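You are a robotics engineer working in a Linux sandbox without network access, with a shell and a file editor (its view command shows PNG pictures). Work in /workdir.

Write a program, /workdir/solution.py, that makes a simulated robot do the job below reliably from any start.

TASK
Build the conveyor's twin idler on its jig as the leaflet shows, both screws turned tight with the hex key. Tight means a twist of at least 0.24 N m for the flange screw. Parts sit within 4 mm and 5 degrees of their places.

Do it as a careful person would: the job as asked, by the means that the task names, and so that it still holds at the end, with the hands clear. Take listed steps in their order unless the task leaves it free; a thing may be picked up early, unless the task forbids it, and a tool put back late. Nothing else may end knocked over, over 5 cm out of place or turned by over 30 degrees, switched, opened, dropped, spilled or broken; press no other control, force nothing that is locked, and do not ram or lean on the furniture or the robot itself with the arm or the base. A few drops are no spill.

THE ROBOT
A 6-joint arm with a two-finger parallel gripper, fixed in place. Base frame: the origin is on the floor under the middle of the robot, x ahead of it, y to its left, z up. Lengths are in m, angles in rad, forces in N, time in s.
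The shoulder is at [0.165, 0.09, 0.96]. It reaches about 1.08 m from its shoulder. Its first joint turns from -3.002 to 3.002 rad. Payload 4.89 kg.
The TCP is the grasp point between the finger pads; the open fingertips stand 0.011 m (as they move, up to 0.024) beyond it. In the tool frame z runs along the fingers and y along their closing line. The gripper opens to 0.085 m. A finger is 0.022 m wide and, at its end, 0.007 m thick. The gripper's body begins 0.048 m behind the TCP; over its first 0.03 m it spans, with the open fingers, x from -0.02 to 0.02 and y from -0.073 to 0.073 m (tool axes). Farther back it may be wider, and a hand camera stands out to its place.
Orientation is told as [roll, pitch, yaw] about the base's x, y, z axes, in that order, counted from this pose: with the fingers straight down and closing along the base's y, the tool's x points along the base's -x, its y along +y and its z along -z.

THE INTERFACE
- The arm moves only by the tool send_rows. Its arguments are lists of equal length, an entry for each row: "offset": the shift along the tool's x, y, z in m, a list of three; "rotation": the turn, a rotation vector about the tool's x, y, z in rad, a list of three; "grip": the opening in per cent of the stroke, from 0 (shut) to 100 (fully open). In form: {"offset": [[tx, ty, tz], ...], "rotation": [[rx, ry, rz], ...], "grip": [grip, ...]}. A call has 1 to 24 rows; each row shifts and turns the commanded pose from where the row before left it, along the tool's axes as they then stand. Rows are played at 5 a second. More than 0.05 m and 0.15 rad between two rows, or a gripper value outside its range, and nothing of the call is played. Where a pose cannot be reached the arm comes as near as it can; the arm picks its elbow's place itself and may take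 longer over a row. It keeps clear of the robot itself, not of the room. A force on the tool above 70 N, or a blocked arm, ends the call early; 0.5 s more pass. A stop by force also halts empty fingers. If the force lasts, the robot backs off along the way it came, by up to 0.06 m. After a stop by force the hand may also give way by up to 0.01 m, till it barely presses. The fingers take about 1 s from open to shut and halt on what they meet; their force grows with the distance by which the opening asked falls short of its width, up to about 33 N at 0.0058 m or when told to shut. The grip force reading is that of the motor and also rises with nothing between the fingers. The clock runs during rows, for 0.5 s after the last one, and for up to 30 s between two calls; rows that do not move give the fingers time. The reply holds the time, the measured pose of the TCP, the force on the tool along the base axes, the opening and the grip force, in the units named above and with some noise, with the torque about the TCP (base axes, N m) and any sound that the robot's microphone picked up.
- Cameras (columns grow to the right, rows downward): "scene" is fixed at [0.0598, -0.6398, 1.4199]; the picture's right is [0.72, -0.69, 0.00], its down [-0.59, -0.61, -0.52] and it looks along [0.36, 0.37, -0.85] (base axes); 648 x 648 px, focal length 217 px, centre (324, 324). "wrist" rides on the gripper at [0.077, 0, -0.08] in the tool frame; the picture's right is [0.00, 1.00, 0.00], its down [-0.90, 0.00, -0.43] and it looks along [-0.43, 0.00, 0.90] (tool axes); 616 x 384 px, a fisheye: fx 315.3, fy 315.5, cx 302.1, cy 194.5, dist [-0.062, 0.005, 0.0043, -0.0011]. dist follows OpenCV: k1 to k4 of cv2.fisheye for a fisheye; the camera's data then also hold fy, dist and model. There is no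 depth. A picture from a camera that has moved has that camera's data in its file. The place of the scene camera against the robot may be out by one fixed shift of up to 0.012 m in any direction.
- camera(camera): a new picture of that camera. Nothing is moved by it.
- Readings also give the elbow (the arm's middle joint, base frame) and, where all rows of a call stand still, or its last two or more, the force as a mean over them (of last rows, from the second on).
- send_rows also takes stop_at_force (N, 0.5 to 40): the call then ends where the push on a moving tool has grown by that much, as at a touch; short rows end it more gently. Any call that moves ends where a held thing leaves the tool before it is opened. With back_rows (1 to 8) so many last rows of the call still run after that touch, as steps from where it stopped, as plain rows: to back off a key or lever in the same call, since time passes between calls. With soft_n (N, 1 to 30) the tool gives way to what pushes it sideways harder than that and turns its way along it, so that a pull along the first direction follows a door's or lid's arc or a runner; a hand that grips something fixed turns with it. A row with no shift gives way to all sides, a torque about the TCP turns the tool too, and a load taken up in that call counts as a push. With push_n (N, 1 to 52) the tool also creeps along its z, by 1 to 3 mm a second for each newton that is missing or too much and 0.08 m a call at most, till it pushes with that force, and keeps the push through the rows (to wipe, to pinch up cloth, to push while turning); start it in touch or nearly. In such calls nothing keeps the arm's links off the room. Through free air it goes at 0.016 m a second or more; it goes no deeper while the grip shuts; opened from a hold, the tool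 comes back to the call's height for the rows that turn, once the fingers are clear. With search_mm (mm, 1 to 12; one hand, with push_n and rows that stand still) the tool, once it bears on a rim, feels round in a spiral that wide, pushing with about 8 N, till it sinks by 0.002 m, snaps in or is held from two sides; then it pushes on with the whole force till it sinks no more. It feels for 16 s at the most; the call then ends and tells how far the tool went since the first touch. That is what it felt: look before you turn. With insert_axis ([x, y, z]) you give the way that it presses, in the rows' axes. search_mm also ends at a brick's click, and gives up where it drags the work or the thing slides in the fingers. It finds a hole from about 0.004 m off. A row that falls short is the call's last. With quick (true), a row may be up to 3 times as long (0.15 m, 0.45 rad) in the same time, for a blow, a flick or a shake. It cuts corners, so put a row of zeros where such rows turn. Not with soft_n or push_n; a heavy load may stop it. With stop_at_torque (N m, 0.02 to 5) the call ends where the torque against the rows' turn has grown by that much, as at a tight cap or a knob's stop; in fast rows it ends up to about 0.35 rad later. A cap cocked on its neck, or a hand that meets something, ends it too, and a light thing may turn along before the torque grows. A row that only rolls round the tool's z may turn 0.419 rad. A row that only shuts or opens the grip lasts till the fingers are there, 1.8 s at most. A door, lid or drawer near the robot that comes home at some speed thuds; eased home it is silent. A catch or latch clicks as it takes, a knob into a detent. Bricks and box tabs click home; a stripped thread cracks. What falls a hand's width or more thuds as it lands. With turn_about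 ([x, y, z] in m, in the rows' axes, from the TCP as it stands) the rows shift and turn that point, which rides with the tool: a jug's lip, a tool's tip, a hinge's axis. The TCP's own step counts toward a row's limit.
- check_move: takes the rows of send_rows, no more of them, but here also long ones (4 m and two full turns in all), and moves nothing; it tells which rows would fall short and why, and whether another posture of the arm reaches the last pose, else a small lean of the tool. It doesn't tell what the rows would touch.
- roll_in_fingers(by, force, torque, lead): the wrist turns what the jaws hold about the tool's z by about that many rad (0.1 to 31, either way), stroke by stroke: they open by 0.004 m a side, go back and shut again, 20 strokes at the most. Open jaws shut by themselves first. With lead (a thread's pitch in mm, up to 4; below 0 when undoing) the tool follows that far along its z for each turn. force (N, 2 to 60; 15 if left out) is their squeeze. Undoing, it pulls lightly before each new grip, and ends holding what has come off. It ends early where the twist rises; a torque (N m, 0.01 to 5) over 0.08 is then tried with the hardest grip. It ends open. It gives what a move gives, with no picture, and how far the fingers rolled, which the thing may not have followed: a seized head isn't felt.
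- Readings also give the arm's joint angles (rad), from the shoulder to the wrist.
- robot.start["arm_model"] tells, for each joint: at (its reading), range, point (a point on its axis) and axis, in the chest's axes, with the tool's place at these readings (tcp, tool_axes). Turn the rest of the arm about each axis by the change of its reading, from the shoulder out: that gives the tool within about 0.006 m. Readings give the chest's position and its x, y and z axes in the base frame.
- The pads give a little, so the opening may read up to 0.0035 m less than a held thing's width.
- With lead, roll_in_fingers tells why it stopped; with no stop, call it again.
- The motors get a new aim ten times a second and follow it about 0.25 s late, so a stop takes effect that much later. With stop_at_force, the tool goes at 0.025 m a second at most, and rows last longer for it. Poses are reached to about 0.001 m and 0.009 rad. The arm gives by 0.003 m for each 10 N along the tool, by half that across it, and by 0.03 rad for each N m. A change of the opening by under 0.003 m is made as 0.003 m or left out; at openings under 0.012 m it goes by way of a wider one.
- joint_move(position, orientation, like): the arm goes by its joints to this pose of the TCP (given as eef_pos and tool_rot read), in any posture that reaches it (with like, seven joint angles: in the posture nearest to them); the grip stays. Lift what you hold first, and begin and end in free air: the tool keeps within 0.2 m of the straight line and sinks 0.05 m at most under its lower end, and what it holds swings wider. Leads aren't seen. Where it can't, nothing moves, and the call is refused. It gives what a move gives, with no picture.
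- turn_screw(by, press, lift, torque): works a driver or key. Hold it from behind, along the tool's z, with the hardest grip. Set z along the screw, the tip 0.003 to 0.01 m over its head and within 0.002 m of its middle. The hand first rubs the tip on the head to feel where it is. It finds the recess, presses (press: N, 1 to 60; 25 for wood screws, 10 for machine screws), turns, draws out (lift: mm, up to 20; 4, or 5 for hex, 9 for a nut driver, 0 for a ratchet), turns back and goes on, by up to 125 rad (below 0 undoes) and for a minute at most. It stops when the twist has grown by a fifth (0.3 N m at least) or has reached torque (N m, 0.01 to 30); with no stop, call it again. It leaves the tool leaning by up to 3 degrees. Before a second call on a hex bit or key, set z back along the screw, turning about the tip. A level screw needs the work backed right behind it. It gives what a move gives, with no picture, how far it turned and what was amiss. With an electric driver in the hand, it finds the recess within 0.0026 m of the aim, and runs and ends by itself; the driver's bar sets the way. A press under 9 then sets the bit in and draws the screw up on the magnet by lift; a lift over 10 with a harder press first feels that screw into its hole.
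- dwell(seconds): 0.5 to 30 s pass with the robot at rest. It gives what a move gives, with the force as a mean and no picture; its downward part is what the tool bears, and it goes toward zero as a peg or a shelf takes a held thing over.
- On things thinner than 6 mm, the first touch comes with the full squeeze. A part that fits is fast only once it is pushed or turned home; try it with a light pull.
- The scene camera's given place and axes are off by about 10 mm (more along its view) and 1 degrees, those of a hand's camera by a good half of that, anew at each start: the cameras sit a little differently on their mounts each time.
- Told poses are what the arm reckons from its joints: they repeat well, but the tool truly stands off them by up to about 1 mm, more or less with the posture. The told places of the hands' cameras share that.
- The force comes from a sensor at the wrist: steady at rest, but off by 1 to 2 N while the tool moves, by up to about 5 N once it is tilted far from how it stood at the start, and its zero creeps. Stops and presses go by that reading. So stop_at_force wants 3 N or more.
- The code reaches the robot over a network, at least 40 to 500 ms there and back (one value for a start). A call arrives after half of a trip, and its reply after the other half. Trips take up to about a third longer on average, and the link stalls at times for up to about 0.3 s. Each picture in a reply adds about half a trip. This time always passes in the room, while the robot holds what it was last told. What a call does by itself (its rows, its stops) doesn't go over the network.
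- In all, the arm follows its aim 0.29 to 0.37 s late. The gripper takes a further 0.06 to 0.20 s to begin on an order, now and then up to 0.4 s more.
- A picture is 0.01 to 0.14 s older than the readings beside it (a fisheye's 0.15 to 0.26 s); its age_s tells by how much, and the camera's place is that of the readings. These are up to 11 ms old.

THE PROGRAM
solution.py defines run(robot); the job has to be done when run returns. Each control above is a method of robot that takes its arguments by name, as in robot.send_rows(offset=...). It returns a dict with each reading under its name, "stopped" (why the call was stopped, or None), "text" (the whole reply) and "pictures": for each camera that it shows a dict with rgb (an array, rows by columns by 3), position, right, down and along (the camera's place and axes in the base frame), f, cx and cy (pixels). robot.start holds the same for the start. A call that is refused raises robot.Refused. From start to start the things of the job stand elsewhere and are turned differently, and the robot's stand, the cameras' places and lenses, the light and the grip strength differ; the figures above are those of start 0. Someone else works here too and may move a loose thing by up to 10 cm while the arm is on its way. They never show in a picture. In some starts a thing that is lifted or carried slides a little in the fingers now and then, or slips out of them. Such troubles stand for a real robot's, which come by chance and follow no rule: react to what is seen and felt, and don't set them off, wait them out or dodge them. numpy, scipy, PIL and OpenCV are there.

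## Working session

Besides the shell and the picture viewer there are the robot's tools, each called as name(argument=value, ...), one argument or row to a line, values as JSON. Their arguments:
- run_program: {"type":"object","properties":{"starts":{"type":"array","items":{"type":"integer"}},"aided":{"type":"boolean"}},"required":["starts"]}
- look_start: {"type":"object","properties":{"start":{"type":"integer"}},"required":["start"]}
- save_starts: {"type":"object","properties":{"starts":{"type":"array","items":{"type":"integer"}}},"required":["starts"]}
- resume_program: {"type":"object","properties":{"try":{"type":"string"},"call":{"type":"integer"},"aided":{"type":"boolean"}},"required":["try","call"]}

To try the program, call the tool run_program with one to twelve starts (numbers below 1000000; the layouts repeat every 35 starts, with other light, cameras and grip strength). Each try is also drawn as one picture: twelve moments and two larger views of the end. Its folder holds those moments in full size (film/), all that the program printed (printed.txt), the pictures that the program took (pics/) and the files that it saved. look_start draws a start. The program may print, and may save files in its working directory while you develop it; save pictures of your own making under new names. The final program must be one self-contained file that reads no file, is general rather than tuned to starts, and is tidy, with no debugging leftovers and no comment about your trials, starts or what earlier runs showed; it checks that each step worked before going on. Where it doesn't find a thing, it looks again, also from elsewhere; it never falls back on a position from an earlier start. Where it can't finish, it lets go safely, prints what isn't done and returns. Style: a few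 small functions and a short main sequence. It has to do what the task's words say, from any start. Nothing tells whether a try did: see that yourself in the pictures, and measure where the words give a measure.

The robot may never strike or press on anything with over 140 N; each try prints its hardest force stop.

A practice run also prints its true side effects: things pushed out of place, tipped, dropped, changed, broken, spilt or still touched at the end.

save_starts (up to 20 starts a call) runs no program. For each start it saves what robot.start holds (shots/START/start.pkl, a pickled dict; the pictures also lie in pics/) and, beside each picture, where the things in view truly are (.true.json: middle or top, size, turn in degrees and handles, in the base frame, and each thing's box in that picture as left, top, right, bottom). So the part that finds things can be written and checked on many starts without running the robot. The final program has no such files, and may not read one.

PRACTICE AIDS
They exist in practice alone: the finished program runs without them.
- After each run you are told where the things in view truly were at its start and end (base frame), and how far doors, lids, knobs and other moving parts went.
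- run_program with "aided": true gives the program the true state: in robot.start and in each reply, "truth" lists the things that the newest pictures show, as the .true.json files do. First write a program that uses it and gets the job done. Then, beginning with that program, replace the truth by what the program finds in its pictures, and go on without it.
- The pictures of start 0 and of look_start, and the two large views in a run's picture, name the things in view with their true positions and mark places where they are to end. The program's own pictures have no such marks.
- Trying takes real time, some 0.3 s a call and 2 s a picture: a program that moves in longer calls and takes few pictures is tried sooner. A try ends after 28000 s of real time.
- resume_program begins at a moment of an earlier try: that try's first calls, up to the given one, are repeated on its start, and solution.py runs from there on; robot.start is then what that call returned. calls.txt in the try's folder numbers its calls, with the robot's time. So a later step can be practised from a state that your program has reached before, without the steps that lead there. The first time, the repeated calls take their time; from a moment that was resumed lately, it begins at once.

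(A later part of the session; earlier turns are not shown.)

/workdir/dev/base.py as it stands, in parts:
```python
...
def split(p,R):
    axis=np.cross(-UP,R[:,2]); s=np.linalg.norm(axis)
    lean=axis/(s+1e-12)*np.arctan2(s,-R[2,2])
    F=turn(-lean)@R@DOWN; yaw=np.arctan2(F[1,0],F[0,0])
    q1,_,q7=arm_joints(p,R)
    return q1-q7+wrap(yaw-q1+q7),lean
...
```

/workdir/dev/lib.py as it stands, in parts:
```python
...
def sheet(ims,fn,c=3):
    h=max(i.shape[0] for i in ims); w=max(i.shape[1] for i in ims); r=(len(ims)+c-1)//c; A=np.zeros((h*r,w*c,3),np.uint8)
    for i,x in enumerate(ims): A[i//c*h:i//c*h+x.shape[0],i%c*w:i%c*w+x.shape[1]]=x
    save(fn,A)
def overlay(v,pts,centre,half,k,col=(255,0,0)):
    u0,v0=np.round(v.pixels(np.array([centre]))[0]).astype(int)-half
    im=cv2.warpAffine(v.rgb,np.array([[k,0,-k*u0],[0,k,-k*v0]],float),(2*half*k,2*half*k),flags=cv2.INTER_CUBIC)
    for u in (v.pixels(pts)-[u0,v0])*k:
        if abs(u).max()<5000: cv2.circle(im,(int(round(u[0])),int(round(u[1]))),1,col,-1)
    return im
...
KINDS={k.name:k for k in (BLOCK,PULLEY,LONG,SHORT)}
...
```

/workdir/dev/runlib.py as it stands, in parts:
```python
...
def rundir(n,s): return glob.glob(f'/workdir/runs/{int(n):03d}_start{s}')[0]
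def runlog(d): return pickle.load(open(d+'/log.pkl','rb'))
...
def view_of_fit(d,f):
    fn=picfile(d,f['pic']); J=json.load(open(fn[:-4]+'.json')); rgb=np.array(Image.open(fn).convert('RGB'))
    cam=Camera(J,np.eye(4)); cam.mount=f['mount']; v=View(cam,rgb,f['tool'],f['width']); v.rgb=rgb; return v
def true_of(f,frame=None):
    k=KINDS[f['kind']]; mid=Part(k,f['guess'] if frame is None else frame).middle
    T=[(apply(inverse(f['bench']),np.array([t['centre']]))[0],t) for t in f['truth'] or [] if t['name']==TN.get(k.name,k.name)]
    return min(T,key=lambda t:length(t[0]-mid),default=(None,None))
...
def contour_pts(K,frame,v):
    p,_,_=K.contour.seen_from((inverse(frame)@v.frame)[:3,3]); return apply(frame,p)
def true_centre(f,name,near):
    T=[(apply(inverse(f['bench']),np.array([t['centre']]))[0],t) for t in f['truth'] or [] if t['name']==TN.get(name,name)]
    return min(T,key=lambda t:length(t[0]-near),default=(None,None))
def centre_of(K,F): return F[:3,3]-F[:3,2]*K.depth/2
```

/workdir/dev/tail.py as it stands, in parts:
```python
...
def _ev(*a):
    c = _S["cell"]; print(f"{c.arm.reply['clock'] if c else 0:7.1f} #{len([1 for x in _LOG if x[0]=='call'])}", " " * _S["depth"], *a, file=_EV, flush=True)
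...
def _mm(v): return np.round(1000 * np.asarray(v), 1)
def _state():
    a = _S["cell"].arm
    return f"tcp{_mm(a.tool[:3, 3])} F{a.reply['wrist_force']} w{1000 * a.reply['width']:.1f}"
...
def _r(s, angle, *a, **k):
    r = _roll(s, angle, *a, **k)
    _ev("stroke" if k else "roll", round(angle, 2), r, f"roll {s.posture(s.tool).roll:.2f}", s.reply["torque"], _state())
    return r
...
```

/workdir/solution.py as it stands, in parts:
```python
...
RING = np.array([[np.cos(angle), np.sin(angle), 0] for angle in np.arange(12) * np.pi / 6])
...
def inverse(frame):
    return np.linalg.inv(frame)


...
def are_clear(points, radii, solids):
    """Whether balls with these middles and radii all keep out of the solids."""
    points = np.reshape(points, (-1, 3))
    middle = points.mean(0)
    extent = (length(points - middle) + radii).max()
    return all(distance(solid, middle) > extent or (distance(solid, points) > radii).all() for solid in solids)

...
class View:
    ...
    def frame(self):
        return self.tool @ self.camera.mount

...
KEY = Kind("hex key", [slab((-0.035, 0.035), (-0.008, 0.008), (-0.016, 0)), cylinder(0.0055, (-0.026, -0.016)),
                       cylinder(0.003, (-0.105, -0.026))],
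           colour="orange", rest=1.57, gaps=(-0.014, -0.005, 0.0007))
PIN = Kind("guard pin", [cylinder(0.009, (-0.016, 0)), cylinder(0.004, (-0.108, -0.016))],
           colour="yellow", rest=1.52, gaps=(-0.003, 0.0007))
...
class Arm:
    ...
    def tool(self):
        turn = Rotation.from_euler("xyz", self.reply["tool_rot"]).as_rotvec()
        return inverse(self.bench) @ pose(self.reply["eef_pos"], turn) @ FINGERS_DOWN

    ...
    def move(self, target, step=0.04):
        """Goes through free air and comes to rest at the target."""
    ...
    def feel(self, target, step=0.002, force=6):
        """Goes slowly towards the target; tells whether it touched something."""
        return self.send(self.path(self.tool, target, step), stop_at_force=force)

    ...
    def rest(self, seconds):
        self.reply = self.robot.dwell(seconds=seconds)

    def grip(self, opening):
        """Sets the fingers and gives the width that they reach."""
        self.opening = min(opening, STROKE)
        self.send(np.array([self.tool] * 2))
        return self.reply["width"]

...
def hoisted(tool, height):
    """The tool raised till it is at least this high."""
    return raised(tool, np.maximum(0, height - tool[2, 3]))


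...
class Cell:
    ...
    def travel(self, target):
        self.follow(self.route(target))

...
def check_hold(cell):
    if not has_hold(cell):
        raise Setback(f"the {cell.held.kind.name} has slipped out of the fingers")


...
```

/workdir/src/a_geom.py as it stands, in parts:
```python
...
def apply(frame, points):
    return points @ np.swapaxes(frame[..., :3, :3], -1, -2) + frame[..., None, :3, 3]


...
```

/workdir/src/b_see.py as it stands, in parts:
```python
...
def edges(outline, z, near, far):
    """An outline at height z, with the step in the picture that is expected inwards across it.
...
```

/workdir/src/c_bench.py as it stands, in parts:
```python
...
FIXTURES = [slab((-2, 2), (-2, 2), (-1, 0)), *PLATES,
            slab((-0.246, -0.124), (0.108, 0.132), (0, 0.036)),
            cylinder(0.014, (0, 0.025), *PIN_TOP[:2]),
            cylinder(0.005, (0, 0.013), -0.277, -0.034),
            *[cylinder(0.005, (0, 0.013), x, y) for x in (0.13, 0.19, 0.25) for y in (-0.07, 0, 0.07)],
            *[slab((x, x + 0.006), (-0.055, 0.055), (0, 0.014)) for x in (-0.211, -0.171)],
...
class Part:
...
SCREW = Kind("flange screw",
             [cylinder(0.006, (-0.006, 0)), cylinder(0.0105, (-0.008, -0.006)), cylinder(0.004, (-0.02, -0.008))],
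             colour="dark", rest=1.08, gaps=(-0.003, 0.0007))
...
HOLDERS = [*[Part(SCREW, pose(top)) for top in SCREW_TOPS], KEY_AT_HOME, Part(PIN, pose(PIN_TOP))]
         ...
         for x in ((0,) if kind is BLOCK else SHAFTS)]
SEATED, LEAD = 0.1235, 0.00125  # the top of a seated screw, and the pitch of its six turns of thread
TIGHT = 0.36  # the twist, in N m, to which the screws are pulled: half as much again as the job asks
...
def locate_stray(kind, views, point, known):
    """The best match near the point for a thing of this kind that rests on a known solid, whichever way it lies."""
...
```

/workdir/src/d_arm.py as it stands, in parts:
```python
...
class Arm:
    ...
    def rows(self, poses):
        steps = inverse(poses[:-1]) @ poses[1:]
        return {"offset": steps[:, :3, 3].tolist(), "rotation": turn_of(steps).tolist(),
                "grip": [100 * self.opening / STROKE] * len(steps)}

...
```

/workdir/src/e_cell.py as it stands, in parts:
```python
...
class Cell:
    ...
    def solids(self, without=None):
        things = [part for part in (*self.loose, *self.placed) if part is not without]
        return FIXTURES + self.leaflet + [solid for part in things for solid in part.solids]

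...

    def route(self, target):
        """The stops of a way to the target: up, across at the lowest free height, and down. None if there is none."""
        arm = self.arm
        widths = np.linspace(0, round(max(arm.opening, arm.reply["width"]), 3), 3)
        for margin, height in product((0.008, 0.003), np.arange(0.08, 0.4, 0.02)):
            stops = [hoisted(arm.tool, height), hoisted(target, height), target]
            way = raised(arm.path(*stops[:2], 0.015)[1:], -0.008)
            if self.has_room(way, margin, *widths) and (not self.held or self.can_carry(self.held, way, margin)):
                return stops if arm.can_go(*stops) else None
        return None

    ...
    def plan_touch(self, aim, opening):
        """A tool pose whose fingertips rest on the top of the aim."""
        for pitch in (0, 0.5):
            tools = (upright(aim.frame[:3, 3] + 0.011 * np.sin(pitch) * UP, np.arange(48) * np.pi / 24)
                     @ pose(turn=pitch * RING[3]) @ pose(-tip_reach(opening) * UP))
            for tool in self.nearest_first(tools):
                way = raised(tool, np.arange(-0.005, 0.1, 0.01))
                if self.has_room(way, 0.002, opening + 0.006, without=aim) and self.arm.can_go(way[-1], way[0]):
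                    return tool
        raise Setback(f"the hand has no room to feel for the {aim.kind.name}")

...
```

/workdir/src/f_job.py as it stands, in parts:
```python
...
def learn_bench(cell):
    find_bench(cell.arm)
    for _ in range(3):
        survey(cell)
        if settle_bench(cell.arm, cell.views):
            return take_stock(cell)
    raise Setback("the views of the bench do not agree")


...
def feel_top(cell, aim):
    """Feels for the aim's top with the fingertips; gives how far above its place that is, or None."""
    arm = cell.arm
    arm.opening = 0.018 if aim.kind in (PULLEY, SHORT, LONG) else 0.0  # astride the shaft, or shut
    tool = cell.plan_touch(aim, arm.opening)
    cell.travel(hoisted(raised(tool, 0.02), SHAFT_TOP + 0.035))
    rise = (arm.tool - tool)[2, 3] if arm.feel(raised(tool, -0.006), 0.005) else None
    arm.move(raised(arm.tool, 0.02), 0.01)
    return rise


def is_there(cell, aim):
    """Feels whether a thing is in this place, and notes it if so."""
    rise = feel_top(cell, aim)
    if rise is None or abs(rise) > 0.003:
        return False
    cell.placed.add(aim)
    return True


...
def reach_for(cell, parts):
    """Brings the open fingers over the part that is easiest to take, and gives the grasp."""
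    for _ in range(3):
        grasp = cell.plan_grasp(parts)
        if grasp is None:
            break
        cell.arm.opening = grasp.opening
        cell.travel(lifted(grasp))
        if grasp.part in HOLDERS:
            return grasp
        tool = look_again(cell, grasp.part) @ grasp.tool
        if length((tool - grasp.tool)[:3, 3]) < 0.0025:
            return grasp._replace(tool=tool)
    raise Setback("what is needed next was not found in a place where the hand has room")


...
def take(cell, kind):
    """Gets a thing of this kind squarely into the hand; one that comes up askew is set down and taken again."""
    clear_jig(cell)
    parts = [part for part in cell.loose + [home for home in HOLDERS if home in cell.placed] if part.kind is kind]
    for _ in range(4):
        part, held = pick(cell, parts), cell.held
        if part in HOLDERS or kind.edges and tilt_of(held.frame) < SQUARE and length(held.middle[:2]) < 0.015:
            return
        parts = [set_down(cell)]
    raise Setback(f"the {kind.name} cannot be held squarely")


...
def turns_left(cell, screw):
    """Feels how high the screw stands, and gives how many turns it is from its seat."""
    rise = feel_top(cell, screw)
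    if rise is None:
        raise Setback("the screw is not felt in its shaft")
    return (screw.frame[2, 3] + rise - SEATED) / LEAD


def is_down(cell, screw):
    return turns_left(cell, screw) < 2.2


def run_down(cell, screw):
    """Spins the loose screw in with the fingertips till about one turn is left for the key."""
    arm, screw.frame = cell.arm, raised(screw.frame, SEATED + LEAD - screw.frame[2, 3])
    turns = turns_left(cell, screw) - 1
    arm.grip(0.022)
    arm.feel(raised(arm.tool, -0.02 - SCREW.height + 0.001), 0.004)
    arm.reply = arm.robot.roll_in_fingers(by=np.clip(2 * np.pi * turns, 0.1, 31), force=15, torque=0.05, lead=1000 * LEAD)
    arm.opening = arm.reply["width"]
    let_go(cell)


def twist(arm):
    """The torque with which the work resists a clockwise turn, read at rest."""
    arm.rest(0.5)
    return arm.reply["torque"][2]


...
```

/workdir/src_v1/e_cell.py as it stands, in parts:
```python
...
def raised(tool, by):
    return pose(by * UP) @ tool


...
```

```bash
cd /workdir; tail -n 22 runs/022_start9/events.txt | cut -c1-230; echo; sed -n '/ tighten/,$p' runs/022_start13/events.txt | grep -v "roll 0.04\|reach_for" | cut -c1-150 | head -50
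```

```text
  906.9 #628  take_stock 
  906.9 #628   -> bea[-196  -20   21]0.80 lon[-92  31  13]0.85 lon[-188 -121   10]0.83 pul[275 115  10]0.81 pul[324  -3   6]0.70 pul[ 288 -152    7]0.66 pul[-288  150    7]0.62 sho[ 72 -19  10]0.56
  906.9 #628  pick 
  906.9 #628   reach_for 
  922.9 #633    fit pic117 score 0.24 shift[  3.  -20.8   0.4] tilt 6>6
  922.9 #633    !! Setback('the short spacer is not where it was') tcp[ 73.9 -19.6  66.6] F[0.5, -0.6, 0.2] w39.2
  922.9 #633   !! Setback('the short spacer is not where it was') tcp[ 73.9 -19.6  66.6] F[0.5, -0.6, 0.2] w39.2
  922.9 #633  free_hand 
  924.8 #634   let_go tcp[ 73.9 -19.6  66.7] F[0.2, -0.6, 0.2] w39.2
  927.7 #636  feel_top 
  937.5 #643   -> top of short spacer None
  937.5 #643  survey 
 1012.6 #706  take_stock 
 1012.6 #706   -> bea[-196  -20   21]0.79 lon[-92  30  13]0.84 pul[275 116  10]0.83 lon[-189 -121   10]0.83 pul[324  -3   6]0.77 pul[-288  150    7]0.74 pul[ 288 -152    6]0.67 sho[ 72 -19  10]0.58
 1012.6 #706  pick 
 1012.6 #706   reach_for 
 1029.4 #711    fit pic133 score 0.23 shift[14.  -5.7  1.4] tilt 6>6
 1029.4 #711    !! Setback('the short spacer is not where it was') tcp[ 74.  -19.9  66.1] F[0.0, -0.2, -0.1] w39.2
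 1029.4 #711   !! Setback('the short spacer is not where it was') tcp[ 74.  -19.9  66.1] F[0.0, -0.2, -0.1] w39.2
 1029.4 #711  free_hand 
 1031.3 #712   let_go tcp[ 74.  -19.9  66.2] F[-0.4, -0.1, 0.1] w39.2
 1034.2 #714  END

  942.3 #554  tighten 
  942.3 #554   pick 
  948.5 #558     -> hex key at [-230.  120.  101.] tilt 0 pitch 0 slack 15 w 16
  952.5 #560       TRUE in hand err [-0.6 -0.3 -0.4] tilt 0 (thought 0) z 137
  978.2 #570   stroke 5.4 False roll 2.50 [-0.24, -0.06, 0.03] tcp[-36.3  -0.2 220.9] F[0.6, -1.5, 6.3] w15.7
  979.4 #571   roll -0.05 False roll 2.45 [-0.16, -0.04, 0.0] tcp[-36.3  -0.2 220.9] F[0.7, -1.9, 5.8] w15.7
 1010.0 #582   stroke 5.4 False roll 2.50 [-0.09, 0.08, 0.02] tcp[-36.    0.2 219.6] F[-0.9, -2.1, 3.9] w15.7
 1010.0 #582      TRUE in hand err [ 0.2  0.5 -1.5] tilt 0 (thought 0) z 219
 1011.1 #583   roll -0.05 False roll 2.45 [-0.01, -0.03, 0.0] tcp[-35.9   0.4 219.6] F[-0.1, -0.8, 5.1] w15.7
 1042.2 #594   stroke 5.4 False roll 2.50 [0.09, 0.04, 0.02] tcp[-36.1  -0.2 218.9] F[-0.2, 0.5, 5.7] w15.7
 1043.3 #595   roll -0.05 False roll 2.45 [0.06, 0.04, -0.01] tcp[-36.1  -0.3 218.9] F[-0.4, 0.8, 6.6] w15.7
 1046.2 #597   !! Setback('the key does not turn the screw tight') tcp[-36.1   0.1 238.3] F[-0.3, -0.2, -1.0] w15.7
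 1046.2 #597  free_hand 
 1047.8 #598   insert hex key [-230.  120.  109.]
 1059.2 #604    SEARCH from tcp[-229.4  118.7  135.9] F[0.5, 0.1, 0.6] w15.7
 1059.2 #605    send_rows stopped in row 2: it sank and bears again, or is held from two sides; the commanded pose i
 1065.6 #605      to tcp[-229.2  120.1  104. ] F[0.7, -0.1, 0.3] w15.7
 1066.9 #606    let_go hex key at [-229.2  120.2  108.5] tcp[-229.2  119.9  104. ] F[0.4, -0.4, 0.0] w15.7
 1066.9 #606        TRUE in hand err [ 0.3 -2.6 -1.2] tilt 3 (thought 0) z 104
 1069.5 #608  survey 
 1137.8 #670  take_stock 
 1137.8 #670   -> 
 1137.8 #670  tighten 
 1137.8 #670   pick 
 1148.0 #674     -> hex key at [-230.  120.  101.] tilt 0 pitch 0 slack 15 w 16
 1152.0 #676       TRUE in hand err [0.6 0.4 0.2] tilt 2 (thought 0) z 138
 1157.3 #679      TRUE in hand err [ 1.7 -0.2 -1.1] tilt 2 (thought 0) z 260
 1176.6 #686   stroke 5.4 True roll 1.33 [0.0, -0.01, -0.01] tcp[-36.1   0.8 217.7] F[0.0, -0.8, 0.8] w15.7
 1191.0 #700   roll -0.05 False roll 1.49 [-0.02, 0.01, 0.0] tcp[-35.9   0.8 217.7] F[0.5, 0.2, -0.2] w15.9
 1192.7 #701   -> tcp[-35.8   0.6 237.7] F[-0.4, 0.5, -0.9] w15.9
 1192.7 #701  tighten 
 1218.6 #710   stroke 5.4 False roll 2.50 [0.04, 0.06, 0.02] tcp[ 35.8  -0.5 220.2] F[-0.1, -0.3, 3.8] w15.7
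 1219.8 #711   roll -0.05 False roll 2.45 [0.01, 0.01, -0.02] tcp[ 35.8  -0.4 220.1] F[-0.4, -0.1, 4.0] w15.7
 1250.6 #722   stroke 5.4 False roll 2.50 [-0.04, -0.06, 0.02] tcp[ 35.7  -0.1 219.2] F[-0.3, -0.3, 5.6] w15.7
 1251.7 #723   roll -0.05 False roll 2.45 [0.15, -0.09, -0.02] tcp[ 35.6  -0.1 219.2] F[1.4, -0.8, 5.1] w15.7
 1282.6 #734   stroke 5.4 False roll 2.50 [-0.01, -0.07, 0.02] tcp[ 35.7  -0.2 218.2] F[-1.3, 1.7, 5.6] w15.7
 1283.7 #735   roll -0.05 False roll 2.45 [-0.08, -0.03, -0.02] tcp[ 36.1  -0.1 218.3] F[-0.9, 1.3, 4.2] w15.7
 1286.5 #737   !! Setback('the key does not turn the screw tight') tcp[ 35.7   0.7 238.4] F[0.0, 0.1, -0.8] w15.7
 1286.5 #737  free_hand 
 1288.1 #738   insert hex key [-230.  120.  109.]
 1303.6 #745    let_go hex key at [-229.8  119.   108.8] tcp[-229.8  119.   103.5] F[0.5, 0.6, 0.2] w15.7
 1303.6 #745        TRUE in hand err [ 2.6  2.1 -0.9] tilt 4 (thought 0) z 103
 1306.5 #747  survey 
 1374.5 #809  take_stock 
 1374.5 #809   -> 
 1374.5 #809  tighten 
 1374.5 #809   pick 
 1384.8 #813     -> hex key at [-230.  120.  101.] tilt 0 pitch 0 slack 15 w 16
 1388.8 #815       TRUE in hand err [ 1.4  0.4 -0.2] tilt 2 (thought 0) z 137
 1411.2 #824   stroke 5.4 True roll 0.18 [-0.02, 0.01, -0.01] tcp[ 36.    0.  217.3] F[0.4, -0.4, 0.8] w15.7
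```

```bash
cd /workdir && grep -h "roll_in_fingers\|top of flange" runs/022_start1[0-3]/events.txt | cut -c1-210 | head -14; grep -c stroke runs/022_start*/events.txt; grep "roll 0.04" runs/022_start11/events.txt | cut -c1-130 | head -14; cd dev; cat > t_look.py <<'E'
from runlib import *
import sys
d=rundir(sys.argv[1],sys.argv[2]); ims=[]
for x in runlog(d):
    if x[0]=='fit' and x[1]['pic'] in map(int,sys.argv[3:]):
        f=x[1]; v=view_of_fit(d,f); K=KINDS[f['kind']]; p,t=true_of(f); print(f['pic'],K.name,round(f['score'],2),'guess',np.round(1000*Part(K,f['guess']).middle,1),'true',p is not None and np.round(1000*p,1),t and t['tilt'])
        for F in (f['guess'],f['frame']): ims.append(overlay(v,contour_pts(K,F,v) if f['contour'] else apply(F,K.edges.rows[:,:3]),Part(K,f['guess']).middle,65,3))
sheet(ims,'look.png',4)
E
OMP_NUM_THREADS=1 python t_look.py 22 9 117 133; grep "short spacer\|fit pic" ../runs/022_start9/events.txt | cut -c1-120 | sed -n 4,16p
```

```text
 1022.5 #682   -> top of flange screw -0.7
 1028.2 #688    -> top of flange screw 5.8
 1031.7 #691   roll_in_fingers ['width: 0.0195', 'fingers rolled: 15.376', 'strokes: 7']
 1105.0 #699   -> top of flange screw 2.5
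 1115.5 #708   -> top of flange screw 2.5
 1196.2 #775    -> top of flange screw 2.5
 1199.8 #778   roll_in_fingers ['width: 0.0205', 'fingers rolled: 12.706', 'strokes: 6']
 1264.7 #786   -> top of flange screw 0.3
 1293.8 #807   -> top of flange screw -0.4
 1299.5 #813    -> top of flange screw 5.5
 1303.0 #816   roll_in_fingers ['width: 0.0182', 'fingers rolled: 19.199', 'strokes: 7']
 1382.8 #824   -> top of flange screw 1.8
 1393.4 #833   -> top of flange screw 1.7
 1476.1 #900    -> top of flange screw 1.9
runs/022_start10/events.txt:8
runs/022_start11/events.txt:8
runs/022_start12/events.txt:10
runs/022_start13/events.txt:10
runs/022_start8/events.txt:8
runs/022_start9/events.txt:0
 1404.1 #709   roll 0.04 False roll 0.22 [0.24, -0.02, 0.0] tcp[-36.4  -0.1 217.6] F[-0.1, -1.6, -0.7] w15.7
 1406.6 #711   roll 0.04 False roll 0.25 [0.2, -0.02, 0.01] tcp[-36.4  -0.1 217.6] F[-0.1, -1.4, -0.1] w15.7
 1409.1 #713   roll 0.04 False roll 0.29 [0.2, -0.03, 0.02] tcp[-36.4  -0.1 217.6] F[0.0, -1.3, -0.5] w15.7
 1411.7 #715   roll 0.04 False roll 0.32 [0.19, -0.04, 0.29] tcp[-36.3  -0.1 217.6] F[-0.1, -1.3, -0.2] w15.7
 1414.2 #717   roll 0.04 False roll 0.36 [0.23, 0.05, 0.38] tcp[-36.2  -0.2 217.5] F[0.5, -1.6, -0.1] w15.7
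 1476.3 #742   roll 0.04 False roll -0.87 [0.25, -0.09, 0.01] tcp[ 36.   -0.2 217.7] F[-0.5, -1.8, -0.1] w15.7
 1478.8 #744   roll 0.04 False roll -0.84 [0.24, -0.06, 0.0] tcp[ 36.   -0.2 217.7] F[-0.4, -1.7, -0.4] w15.7
 1481.3 #746   roll 0.04 False roll -0.81 [0.18, -0.08, 0.08] tcp[ 36.1  -0.2 217.7] F[-0.5, -1.1, -0.1] w15.7
 1483.8 #748   roll 0.04 False roll -0.78 [0.2, -0.05, 0.34] tcp[ 36.1  -0.2 217.7] F[-0.1, -1.2, -0.7] w15.7
 1486.3 #750   roll 0.04 False roll -0.74 [0.23, -0.08, 0.38] tcp[ 36.1  -0.  217.4] F[-0.4, -1.6, -0.5] w15.7
117 short spacer 0.24 guess [ 72.  -19.   10.5] true [ 71.9 -19.2  10.4] 0
133 short spacer 0.23 guess [ 72.  -18.9  10.3] true [ 71.9 -19.2  10.4] 0
  241.4 #148    fit pic20 score 0.66 shift[-0.1  0.1  0. ] tilt 0>0
  241.4 #148    -> short spacer at [ -23.8 -139.5    4.3] tilt 0 pitch 0 slack 15 w 24
  247.5 #151  insert short spacer [-36.   0.  54.]
  263.7 #158   let_go short spacer at [-36.   -0.2  53.9] tcp[-36.2   0.   69.3] F[0.5, 0.2, 0.2] w23.2
  276.2 #167   -> top of short spacer 0.6
  282.2 #173    fit pic21 score 0.23 shift[  3.  -19.2   0.3] tilt 6>6
  282.2 #173    !! Setback('the short spacer is not where it was') tcp[ 73.7 -20.3  66.8] F[0.3, 0.0, -0.3] w39.6
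  282.2 #173   !! Setback('the short spacer is not where it was') tcp[ 73.7 -20.3  66.8] F[0.3, 0.0, -0.3] w39.6
  296.6 #183   -> top of short spacer None
  385.6 #249    fit pic37 score 0.34 shift[28.7 -2.3  2.9] tilt 6>6
  410.0 #259   -> top of short spacer None
  497.2 #325    fit pic53 score 0.26 shift[16.4 -5.9  1.7] tilt 6>6
  521.4 #335   -> top of short spacer None
```

View /workdir/pics/look.png

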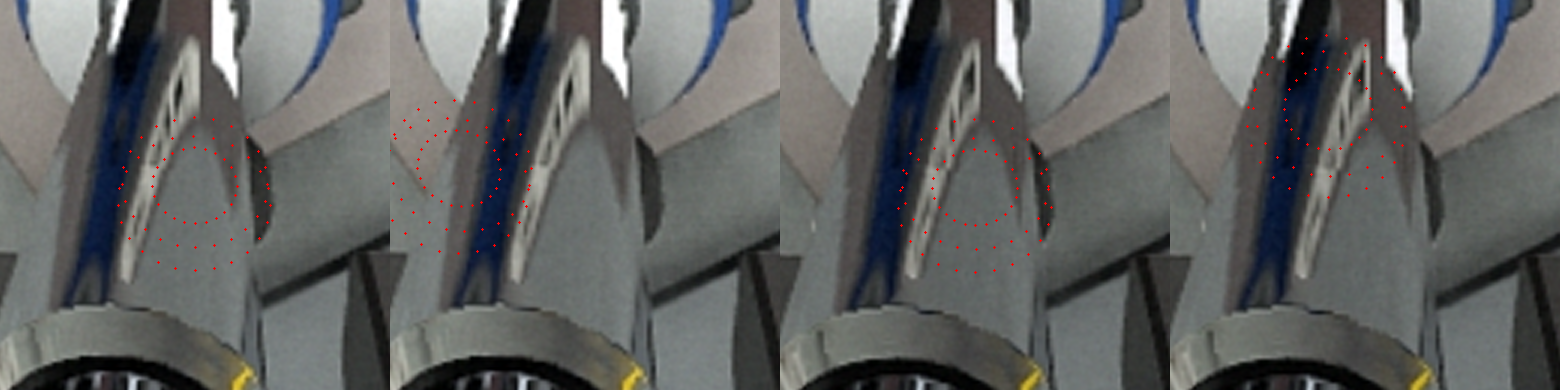

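```bash
cd /workdir && for s in 8 10 11 12 13; do echo "$s: $(grep -h "roll_in_fingers\|top of flange\|stroke 5" runs/022_start$s/events.txt | sed -E 's/.*top of flange screw /t/; s/.*rolled: ([0-9]+).*/R\1/; s/.*stroke 5.4 (.).* roll ([-0-9.]+).*tcp\[.* ([0-9.]+)\] F.*/\1(\2,\3)/' | tr '\n' ' ')"; done;  grep -h "top of" runs/022_start{8,10,11,12,13}/events.txt | grep -v "screw\|None" | awk '{n=$(NF-1); s[n]=s[n]" "$NF} END{for(k in s) print k,s[k]}' | cut -c1-260; grep -h "let_go [a-z]* [a-z]* *at\|let_go pulley" runs/022_start{8,10,11,12,13}/events.txt | grep -i "screw\|pin\|key" | cut -c14-125; grep -c SEARCH runs/022_start*/events.txt
```

```text
8: t-0.0 t6.0 R18 t2.4 t2.6 t2.5 R12 t0.1 t-0.0 t6.1 R19 t2.6 t2.1 t2.5 R12 t-0.2 F(2.50,216.7) T(-1.95,216.6) F(2.49,216.8) T(-2.00,216.6) 
10: t-0.7 t5.8 R15 t2.5 t2.5 t2.5 R12 t0.3 t-0.4 t5.5 R19 t1.8 t1.7 t1.9 R9 t-0.1  1556.2 #927   stroke 5.4 False roll 2.50 [0.07, -0.01, 0.01] tcp[-36.   -0.1 223. ] F[-1.2, -1.0, 6.1] w16.0 T(2.10,227.3) F(2.50,228.2) T(1.07,227.5) 
11: t-0.2 t5.9 R18 t2.3 t2.3 t2.1 R10 t0.2 t-0.3 t5.8 R19 t2.1 t2.1 t2.3 R11 t-0.4 F(2.50,218.3) T(0.18,217.6)  1444.5 #729   stroke 5.4 False roll 2.49 [0.24, -0.02, 0.03] tcp[ 35.8   0.  218. ] F[-1.2, -1.1, 4.1] w15.7 T(-0.91,217.7) 
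12: t-1.0 t5.2 R0 t5.3 t5.3 t5.3 R18 t1.7 t1.7 t1.8 R9 t-0.2 t-1.0 t5.3 R19 t1.7 t1.5 F(2.50,218.3)  1362.0 #737   stroke 5.4 True roll 2.06 [-0.01, 0.13, 0.02] tcp[-37.   -0.1 217. ] F[1.1, 0.3, 0.9] w15.5 F(2.50,219.9) F(2.49,218.8)  1475.4 #783   stroke 5.4 False roll 2.50 [-0.29, 0.13, 0.02] tcp[ 35.2  -0.1 218. ] F[0.3, -1.8, 6.3] w15.5 T(0.26,216.9) 
13: t-1.4 t4.9 R18 t1.3 t-1.3 t4.8 R19 t1.0 F(2.50,220.9) F(2.50,219.6) F(2.50,218.9) T(1.33,217.7) F(2.50,220.2) F(2.50,219.2) F(2.50,218.2) T(0.18,217.3) 
spacer  0.5 0.6 0.3 0.5 -0.2 -0.2 -0.1 -0.1 0.3 0.2 0.2 0.2 -0.3 -0.3 -0.3 -0.2 -0.8 -0.8 -0.6 -0.9
key  -0.1 0.5 -0.3 -0.1 -0.9 -0.0
block  -0.4 -0.4 -0.9 -1.0 -0.4 -0.4 -1.1 -1.3 -1.5 -1.5
pulley  0.3 0.2 0.5 0.5 0.3 0.5 0.1 -0.2 -0.1 0.0 -0.2 -0.2 0.2 0.2 0.3 0.2 0.0 -0.1 -0.6 -0.4 -0.5 -0.2 -0.7 -0.5 -0.6 -0.8 -0.8 -0.9 -0.9 -1.0
pin  -0.7 -1.2 -1.2 -1.6 -2.0
  let_go flange screw at [-36.2   0.  131.1] tcp[-36.3  -0.  149.9] F[0.5, -0.1, 1.3] w13.3
  let_go flange screw at [ 36.3   0.3 131.4] tcp[ 36.6   0.2 150. ] F[1.2, 1.2, 1.0] w11.6
  let_go hex key at [-230.5  119.9  145.7] tcp[-230.5  120.3  138.6] F[0.1, 0.1, -0.1] w0.0
  let_go hex key at [-229.6  119.3  112.6] tcp[-229.6  119.1  105.7] F[1.0, 0.4, 1.7] w15.6
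  let_go guard pin at [ -0.1   0.3 132.1] tcp[ -0.2   0.4 138.1] F[0.5, 0.6, 1.7] w17.9
  let_go flange screw at [-36.1  -0.7 130.8] tcp[-36.   -0.8 149.3] F[-0.6, -0.1, 0.6] w12.8
  let_go flange screw at [ 35.9  -0.2 130.8] tcp[ 35.8  -0.  149.5] F[-0.5, -0.5, 0.4] w11.5
  let_go hex key at [-229.6  119.9  110. ] tcp[-229.6  119.6  112.8] F[-1.2, -0.5, 0.7] w16.0
   let_go guard pin at [ -0.4   0.2 132.1] tcp[ -0.4   0.3 137.6] F[-0.6, -0.1, 2.2] w17.6
  let_go flange screw at [-36.   -0.  131.1] tcp[-36.1   0.2 150.5] F[0.3, -0.5, 0.3] w13.3
  let_go flange screw at [ 36.    0.2 131.1] tcp[ 36.5   0.  150.3] F[-0.1, -1.1, 0.0] w11.5
  let_go hex key at [-229.9  119.1  108.9] tcp[-229.9  119.   103.2] F[-0.7, -1.2, 0.2] w15.7
  let_go guard pin at [ -0.2   0.2 133. ] tcp[  0.   -0.  137.9] F[-1.3, -1.2, 4.3] w17.8
  let_go flange screw at [-36.3   0.4 131.1] tcp[-36.3   0.8 149.9] F[1.2, 0.4, 0.9] w12.5
  let_go flange screw at [ 36.1  -0.3 131.2] tcp[ 36.1  -0.3 149.7] F[1.4, -1.7, -2.3] w11.6
   let_go hex key at [-228.9  119.5  108.2] tcp[-229.   118.8  102.7] F[0.6, 0.2, 1.4] w15.5
  let_go hex key at [-229.5  120.1  109.2] tcp[-229.5  119.7  102.4] F[1.0, 0.5, 0.9] w15.5
  let_go guard pin at [  0.   -0.6 132.5] tcp[ -0.   -0.6 137.3] F[0.2, 0.5, 2.7] w18.1
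  let_go flange screw at [-36.4   0.  130.6] tcp[-36.3  -0.2 149.8] F[0.2, -0.9, 0.9] w12.8
  let_go flange screw at [ 35.9  -0.4 130.6] tcp[ 36.4  -0.6 149.6] F[0.2, -0.5, 1.1] w11.6
   let_go hex key at [-229.2  120.2  108.5] tcp[-229.2  119.9  104. ] F[0.4, -0.4, 0.0] w15.7
   let_go hex key at [-229.8  119.   108.8] tcp[-229.8  119.   103.5] F[0.5, 0.6, 0.2] w15.7
  let_go hex key at [-229.5  119.9  109.1] tcp[-229.5  119.8  103.2] F[1.1, -2.8, 0.8] w15.7
  let_go guard pin at [  0.5  -0.2 132.6] tcp[  0.4  -0.2 136.9] F[0.2, 0.1, 3.3] w18.0
runs/022_start10/events.txt:0
runs/022_start11/events.txt:0
runs/022_start12/events.txt:0
runs/022_start13/events.txt:1
runs/022_start8/events.txt:1
runs/022_start9/events.txt:0
```

```bash
cd /workdir && for s in 8 10; do echo == $s; grep -A16 "^ *[0-9.]* #[0-9]*  !! " runs/022_start$s/events.txt | grep -v "reach_for\|pick $\|feel_top\|survey\|take_stock\|free_hand\|TRUE\|fit pic" | cut -c1-140 | sed 's/the arm was stopped: stopped in row 5: the held thing left the tool; the commanded pose is now the measured one/SLIP/' | head -24; done
```

```text
== 8
== 10
```

```bash
cd /workdir && for s in 8 10; do echo == $s; grep -A14 "!! Setback" runs/022_start$s/events.txt | grep -v "reach_for\|pick $\|feel_top\|survey\|take_stock\|free_hand\|TRUE\|fit pic\|^--\|let_go\|insert" | sed 's/the arm was stopped: stopped in row 5: the held thing left the tool; the commanded pose is now the measured one/SLIP/' | cut -c1-120 | head -18; done; cd dev; OMP_NUM_THREADS=1 python - <<'E'
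from runlib import *
L=[x for x in runlog(rundir(22,12)) if x[0]=='call']
i=[k for k,x in enumerate(L) if x[1]=='roll_in_fingers']
print(L[i[0]][2], L[i[0]][3]['text'][:700].replace('\n',' | '))
for x in L[i[0]-32:i[0]]:
    if x[1]=='send_rows': k=x[3]; print(k['clock'],k['width'],k['eef_pos'][2],k.get('inhand') and (np.round(1000*k['inhand'][1],1),k['inhand'][2]),end=' ; ')
E
```

```text
== 8
  565.5 #357   !! Setback('SLIP') tcp[  0.9 129.7  57.8] F[0.8, 0.2, -0.2] w0.0
  577.3 #366   -> top of pulley None
  648.7 #427   -> bea[-282 -130    6]0.76 pul[  1 129   6]0.78
  662.6 #433    -> pulley at [  1.8 129.2   6.1] tilt 0 pitch 0 slack 15 w 35
  704.0 #460   !! Setback('SLIP') tcp[-282.7 -129.2   57.4] F[0.0, 0.0, -0.1] w0.0
  716.3 #469   -> top of bearing block None
  788.1 #531   -> bea[-283 -129    7]0.75
  799.5 #536    -> bearing block at [-282.6 -129.3    7.1] tilt 0 pitch 0 slack 15 w 22
 1386.3 #811    !! Setback('SLIP') tcp[-230.5  120.3  138.7] F[0.0, 0.1, -0.2] w0.0
 1386.3 #811   !! Setback('SLIP') tcp[-230.5  120.3  138.7] F[0.0, 0.1, -0.2] w0.0
 1474.3 #882    -> top of hex key -0.1
 1474.3 #882   -> 
 1474.3 #882  tighten 
 1478.3 #887     -> hex key at [-230.  120.  101.] tilt 0 pitch 0 slack 15 w 16
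 1508.6 #899   stroke 5.4 False roll 2.50 [-0.09, 0.02, 0.03] tcp[-36.3   0.3 216.7] F[-0.3, 0.6, 5.4] w15.6
== 10
  111.4 #73   !! Setback('SLIP') tcp[-7.8 73.8 63.1] F[0.5, -0.6, 0.3] w0.0
  125.3 #82   -> top of bearing block None
  198.4 #146   -> bea[-287 -106    9]0.74 bea[-8 73 10]0.74 lon[ 94 183  10]0.82 pul[295 154   7]0.80 lon[ 153 -116    9
  217.4 #152    -> bearing block at [-286.3 -105.8    9.3] tilt 4 pitch 0 slack 15 w 22
  549.8 #353   !! Setback('SLIP') tcp[ 23.1 -36.5 159.4] F[0.2, 1.1, 0.0] w0.0
  561.5 #362   -> top of long spacer None
  630.1 #422   find_stray long spacer
  630.1 #422    examine 
  675.2 #441     -> none
  675.2 #441    examine 
  705.2 #462     -> [  55.3 -165.7   11.9] tilt 92 score 0.40
  705.2 #462    -> [  55.3 -165.7   11.9] tilt 92 score 0.40
  705.2 #462   -> bea[-8 73 11]0.75 lon[ 93 183  10]0.81 pul[  37 -110    6]0.66 pul[-276   68   10]0.53 lon[  55 -166  
{'by': np.float64(26.10817235807318), 'force': 15, 'torque': 0.05, 'lead': 1.25} clock: 813.4 | eef_pos: [0.3889, -0.6877, 0.8699] | tool_rot: [0.002, -0.002, -1.418] | wrist_force: [0.3, 0.0, 0.8] | mean force: [0.62, 0.11, 0.48] | torque: [0.02, 0.03, 0.01] | width: 0.0196 | gripper_force: 0.0 | joint angles: [-1.302, 0.754, 0.0, 1.232, 1.988, 1.571, 0.117] | elbow: [0.1439, -0.279, 1.2699] | chest position: [-0.0001, 0.0, 0.96] | chest axes: [[1.0, 0.0, 0.0], [0.0, 1.0, 0.0], [0.0, 0.0, 1.0]] | fingers rolled: 0.244 | strokes: 2 | stopped: the twist at the wrist rose to the torque asked for
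755.0 0.0 0.8791 None ; 757.2 0.0 0.8574 None ; 758.7 0.0 0.8766 None ; 763.5 0.0267 0.8616 None ; 765.1 0.0267 0.8186 None ; 767.8 0.0267 0.7834 None ; 769.3 0.0127 0.7835 None ; 771.1 0.0127 0.818 (array([-0.2, -0.2, 30. ]), 1) ; 773.9 0.0127 0.9012 (array([-0.6,  0.4, 29.2]), 1) ; 775.8 0.0127 0.9008 (array([-0.6, -0.5, 29.8]), 1) ; 777.1 0.0127 0.8901 (array([-0.4,  0.3, 30.1]), 0) ; 780.6 0.0125 0.8706 (array([-1.2, -0.1, 29.6]), 0) ; 781.9 0.0211 0.8706 (array([-1.2, -0.1, 29.6]), 0) ; 783.5 0.0211 0.9104 None ; 785.4 0.0 0.896 None ; 786.7 0.0 0.8948 None ; 789.0 0.0 0.8747 None ; 790.5 0.0 0.8944 None ; 792.4 0.0 0.89 None ; 793.7 0.0 0.8892 None ; 795.7 0.0 0.8746 None ; 797.1 0.0 0.8944 None ; 798.6 0.022 0.8944 None ; 800.8 0.022 0.8695 None ; 
```

```bash
cd /workdir && ls -l --time-style=full-iso solution.py runs/022_start*/events.txt | awk '{print $7,$9}' ; python - <<'E'
p='src/f_job.py'; s=open(p).read()
s=s.replace("        if grasp.part in HOLDERS:\n            return grasp\n","        if grasp.part in HOLDERS or not cell.can_see(grasp.part):\n            return grasp\n")
s=s.replace("raised(tool, -0.006), 0.005) else None","raised(tool, -0.007), 0.005) else None").replace("abs(rise) > 0.003:","abs(rise) > 0.004:")
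a=s.index("def is_down"); b=s.index("def twist")
s=s[:a]+'''def is_down(cell, screw):
    return turns_left(cell, screw) < 2


def run_down(cell, screw):
    """Spins the loose screw in with the fingertips till about one turn is left for the key."""
    arm, screw.frame = cell.arm, raised(screw.frame, SEATED + LEAD - screw.frame[2, 3])
    for _ in range(5):
        turns = turns_left(cell, screw) - 1
        if turns < 0.6:
            return
        arm.grip(0.022)
        arm.feel(raised(arm.tool, -0.02 - SCREW.height + 0.001), 0.004)
        arm.reply = arm.robot.roll_in_fingers(by=min(2 * np.pi * turns, 31), force=15, torque=0.07, lead=1000 * LEAD)
        arm.move(raised(arm.tool, 0.02), 0.01)


'''+s[b:]
s=s.replace("    for _ in range(3):\n        key = cell.held.frame","    for _ in range(4):\n        key = cell.held.frame")
open(p,'w').write(s)
p='src/e_cell.py'; s=open(p).read()
s=s.replace("np.arange(-0.005, 0.1, 0.01)","np.arange(-0.006, 0.1, 0.01)")
s=s.replace('''    def route(self''','''    def can_see(self, part):
        """Whether nothing stands between the hand camera and the part."""
        eye = (self.arm.tool @ self.arm.camera.mount)[:3, 3]
        return are_clear(np.linspace(eye, part.middle + 0.006 * RING, 30)[:-4], 0, self.solids(part))

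    def route(self''')
open(p,'w').write(s)
p='src/c_bench.py'; s=open(p).read()
s=s.replace("SEATED, LEAD = 0.1235,","SEATED, LEAD = 0.123,"); open(p,'w').write(s)
E
cd dev; cat > t_exam.py <<'E'
# overlay of locate_stray on the four views from a given picture number on
from runlib import *
import sys
np.set_printoptions(suppress=True,linewidth=200)
d=rundir(sys.argv[1],sys.argv[2]); K=[k for k in KINDS.values() if sys.argv[3] in k.name][0]; clock=float(sys.argv[4]); F=[]; t=0
for x in runlog(d):
    if x[0]=='call' and x[3]['clock']: t=x[3]['clock']
    if x[0]=='view' and t<=clock: F.append(x[1])
F=F[-4:]; V=[view_of_fit(d,f) for f in F]; aim=V[-1].tool[:3,3]+0.1*V[-1].tool[:3,2]; p,t=true_centre(F[-1],K.name,aim)
r=locate_stray(K,V,aim,FIXTURES); print(r.score,np.round(1000*centre_of(K,r.frame),1),np.degrees(np.arccos(r.frame[2,2])),'true',p is not None and (np.round(1000*p,1),t['tilt']))
sheet([overlay(v,contour_pts(K,r.frame,v),aim,*((40,3) if K.depth<0.05 else (120,1))) for v in V],'look.png',4)
E
OMP_NUM_THREADS=1 python t_exam.py 22 10 long 705.2; grep -A12 "705.2 #462   ->" ../runs/022_start10/events.txt | cut -c1-130 | tail -11
```

```text
13:34:43.787855089 runs/022_start10/events.txt
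13:32:41.749175641 runs/022_start11/events.txt
13:34:12.984975897 runs/022_start12/events.txt
13:32:48.083850208 runs/022_start13/events.txt
13:33:49.697060801 runs/022_start8/events.txt
13:25:53.739832732 runs/022_start9/events.txt
13:13:31.038155978 solution.py
0.457114045263488 [  55.3 -165.7   11.9] 91.41967708549541 true (array([  56.2, -165.7,   11.5]), 90)
  705.2 #462   reach_for 
  715.0 #469    fit pic65 score 0.73 shift[-0.4  0.2 -0. ] tilt 0>0
  715.0 #469    -> long spacer at [ 93.8 183.4   9.7] tilt 0 pitch 0 slack 15 w 24
  719.1 #471      TRUE in hand err [-0.1  0.9  0.4] tilt 0 (thought 0) z 60
  720.9 #472  insert long spacer [-36.   0.  87.]
  735.4 #479   let_go long spacer at [-35.7  -0.2  86.7] tcp[-39.6   1.4  90.9] F[0.0, -0.1, 1.5] w24.3
  738.1 #481  feel_top 
  746.1 #488   -> top of long spacer -0.1
  746.1 #488  pick 
  746.1 #488   reach_for 
  752.8 #494    fit pic66 score 0.44 shift[-0.9  0.5  0. ] tilt 81>81
```

View /workdir/pics/look.png

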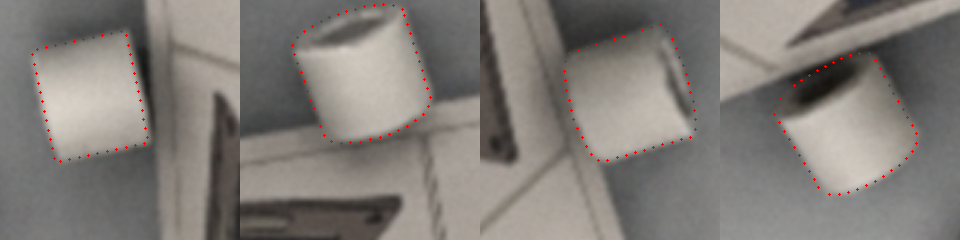

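```bash
cd /workdir && cat > dev/drops.py <<'E'

# ---- practice only: drop things on purpose to test the recoveries
_pick0 = pick; _DROPS = {SCREW: ["way", "lift", "", "way", "way"], KEY: ["any"], PIN: ["any"]}; _R = {}
def pick(cell, parts):
    part = _pick0(cell, parts); arm = cell.arm
    rng = _R.setdefault("rng", np.random.default_rng(int(abs(arm.bench[0, 3]) * 1e6)))
    mode = ""
    if part in HOLDERS and _DROPS[part.kind]: mode = _DROPS[part.kind].pop(0)
    elif part.kind.edges and rng.random() < 0.12: mode = "way"
    if mode == "any": mode = "way" if rng.random() < 0.4 else "lift"
    if mode:
        if mode == "lift": arm.move(raised(arm.tool, rng.uniform(0, 0.06)))
        else:
            T = arm.tool.copy(); T[:2, 3] *= rng.uniform(0.15, 0.9); T = hoisted(T, 0.14 + part.kind.depth)
            if cell.route(T): cell.travel(T)
        _ev("DROP", part.kind.name, mode, _state()); arm.grip(arm.reply["width"] + 0.02); arm.rest(1); arm.move(raised(arm.tool, 0.05)); arm.grip(0)
        t = _S["truth"] = arm.robot._r.camera(camera="scene").get("truth") or []
        _ev("  TRUTH", [(_mm(apply(inverse(arm.bench), np.array([x["centre"]]))[0]).round().astype(int).tolist(), x["tilt"]) for x in t if part.kind.name.split()[-1] in x["name"] and not part.kind.edges])
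        check_hold(cell)
    return part
E
cat > dev/mk.sh <<'E'
#!/bin/bash
cd /workdir; cat src/*.py > solution.py; [ -n "$1" ] && cat dev/tail.py >> solution.py; [ -n "$2" ] && cat dev/$2.py >> solution.py; python -m pyflakes solution.py 2>/dev/null | head; python -c "import ast;ast.parse(open('solution.py').read())"; wc -l solution.py
E
cat > dev/ev.sh <<'E'
#!/bin/bash
# ev.sh RUN START [from-clock] : compact story of setbacks and recoveries
awk -v t=${3:-0} '$1+0>=t' /workdir/runs/$(printf %03d $1)_start$2/events.txt | grep -E "DROP|TRUTH|!! |find_stray|tilt [0-9]+ score|-> none|SEARCH|pitch [1-9]|park|SOUND|Trace|Error|END" | sed -E 's/the arm was stopped: stopped in row [0-9]+: the held thing left.*measured one/SLIP/; s/Setback//; s/ +/ /g; s/F\[.*\] //' | awk '{k=$0; sub(/^ *[0-9.]+ #[0-9]+ */,"",k); if(k!=p) print; p=k}' | cut -c1-130
E
chmod +x dev/ev.sh; dev/mk.sh dev drops
```

```text
1375 solution.py
```

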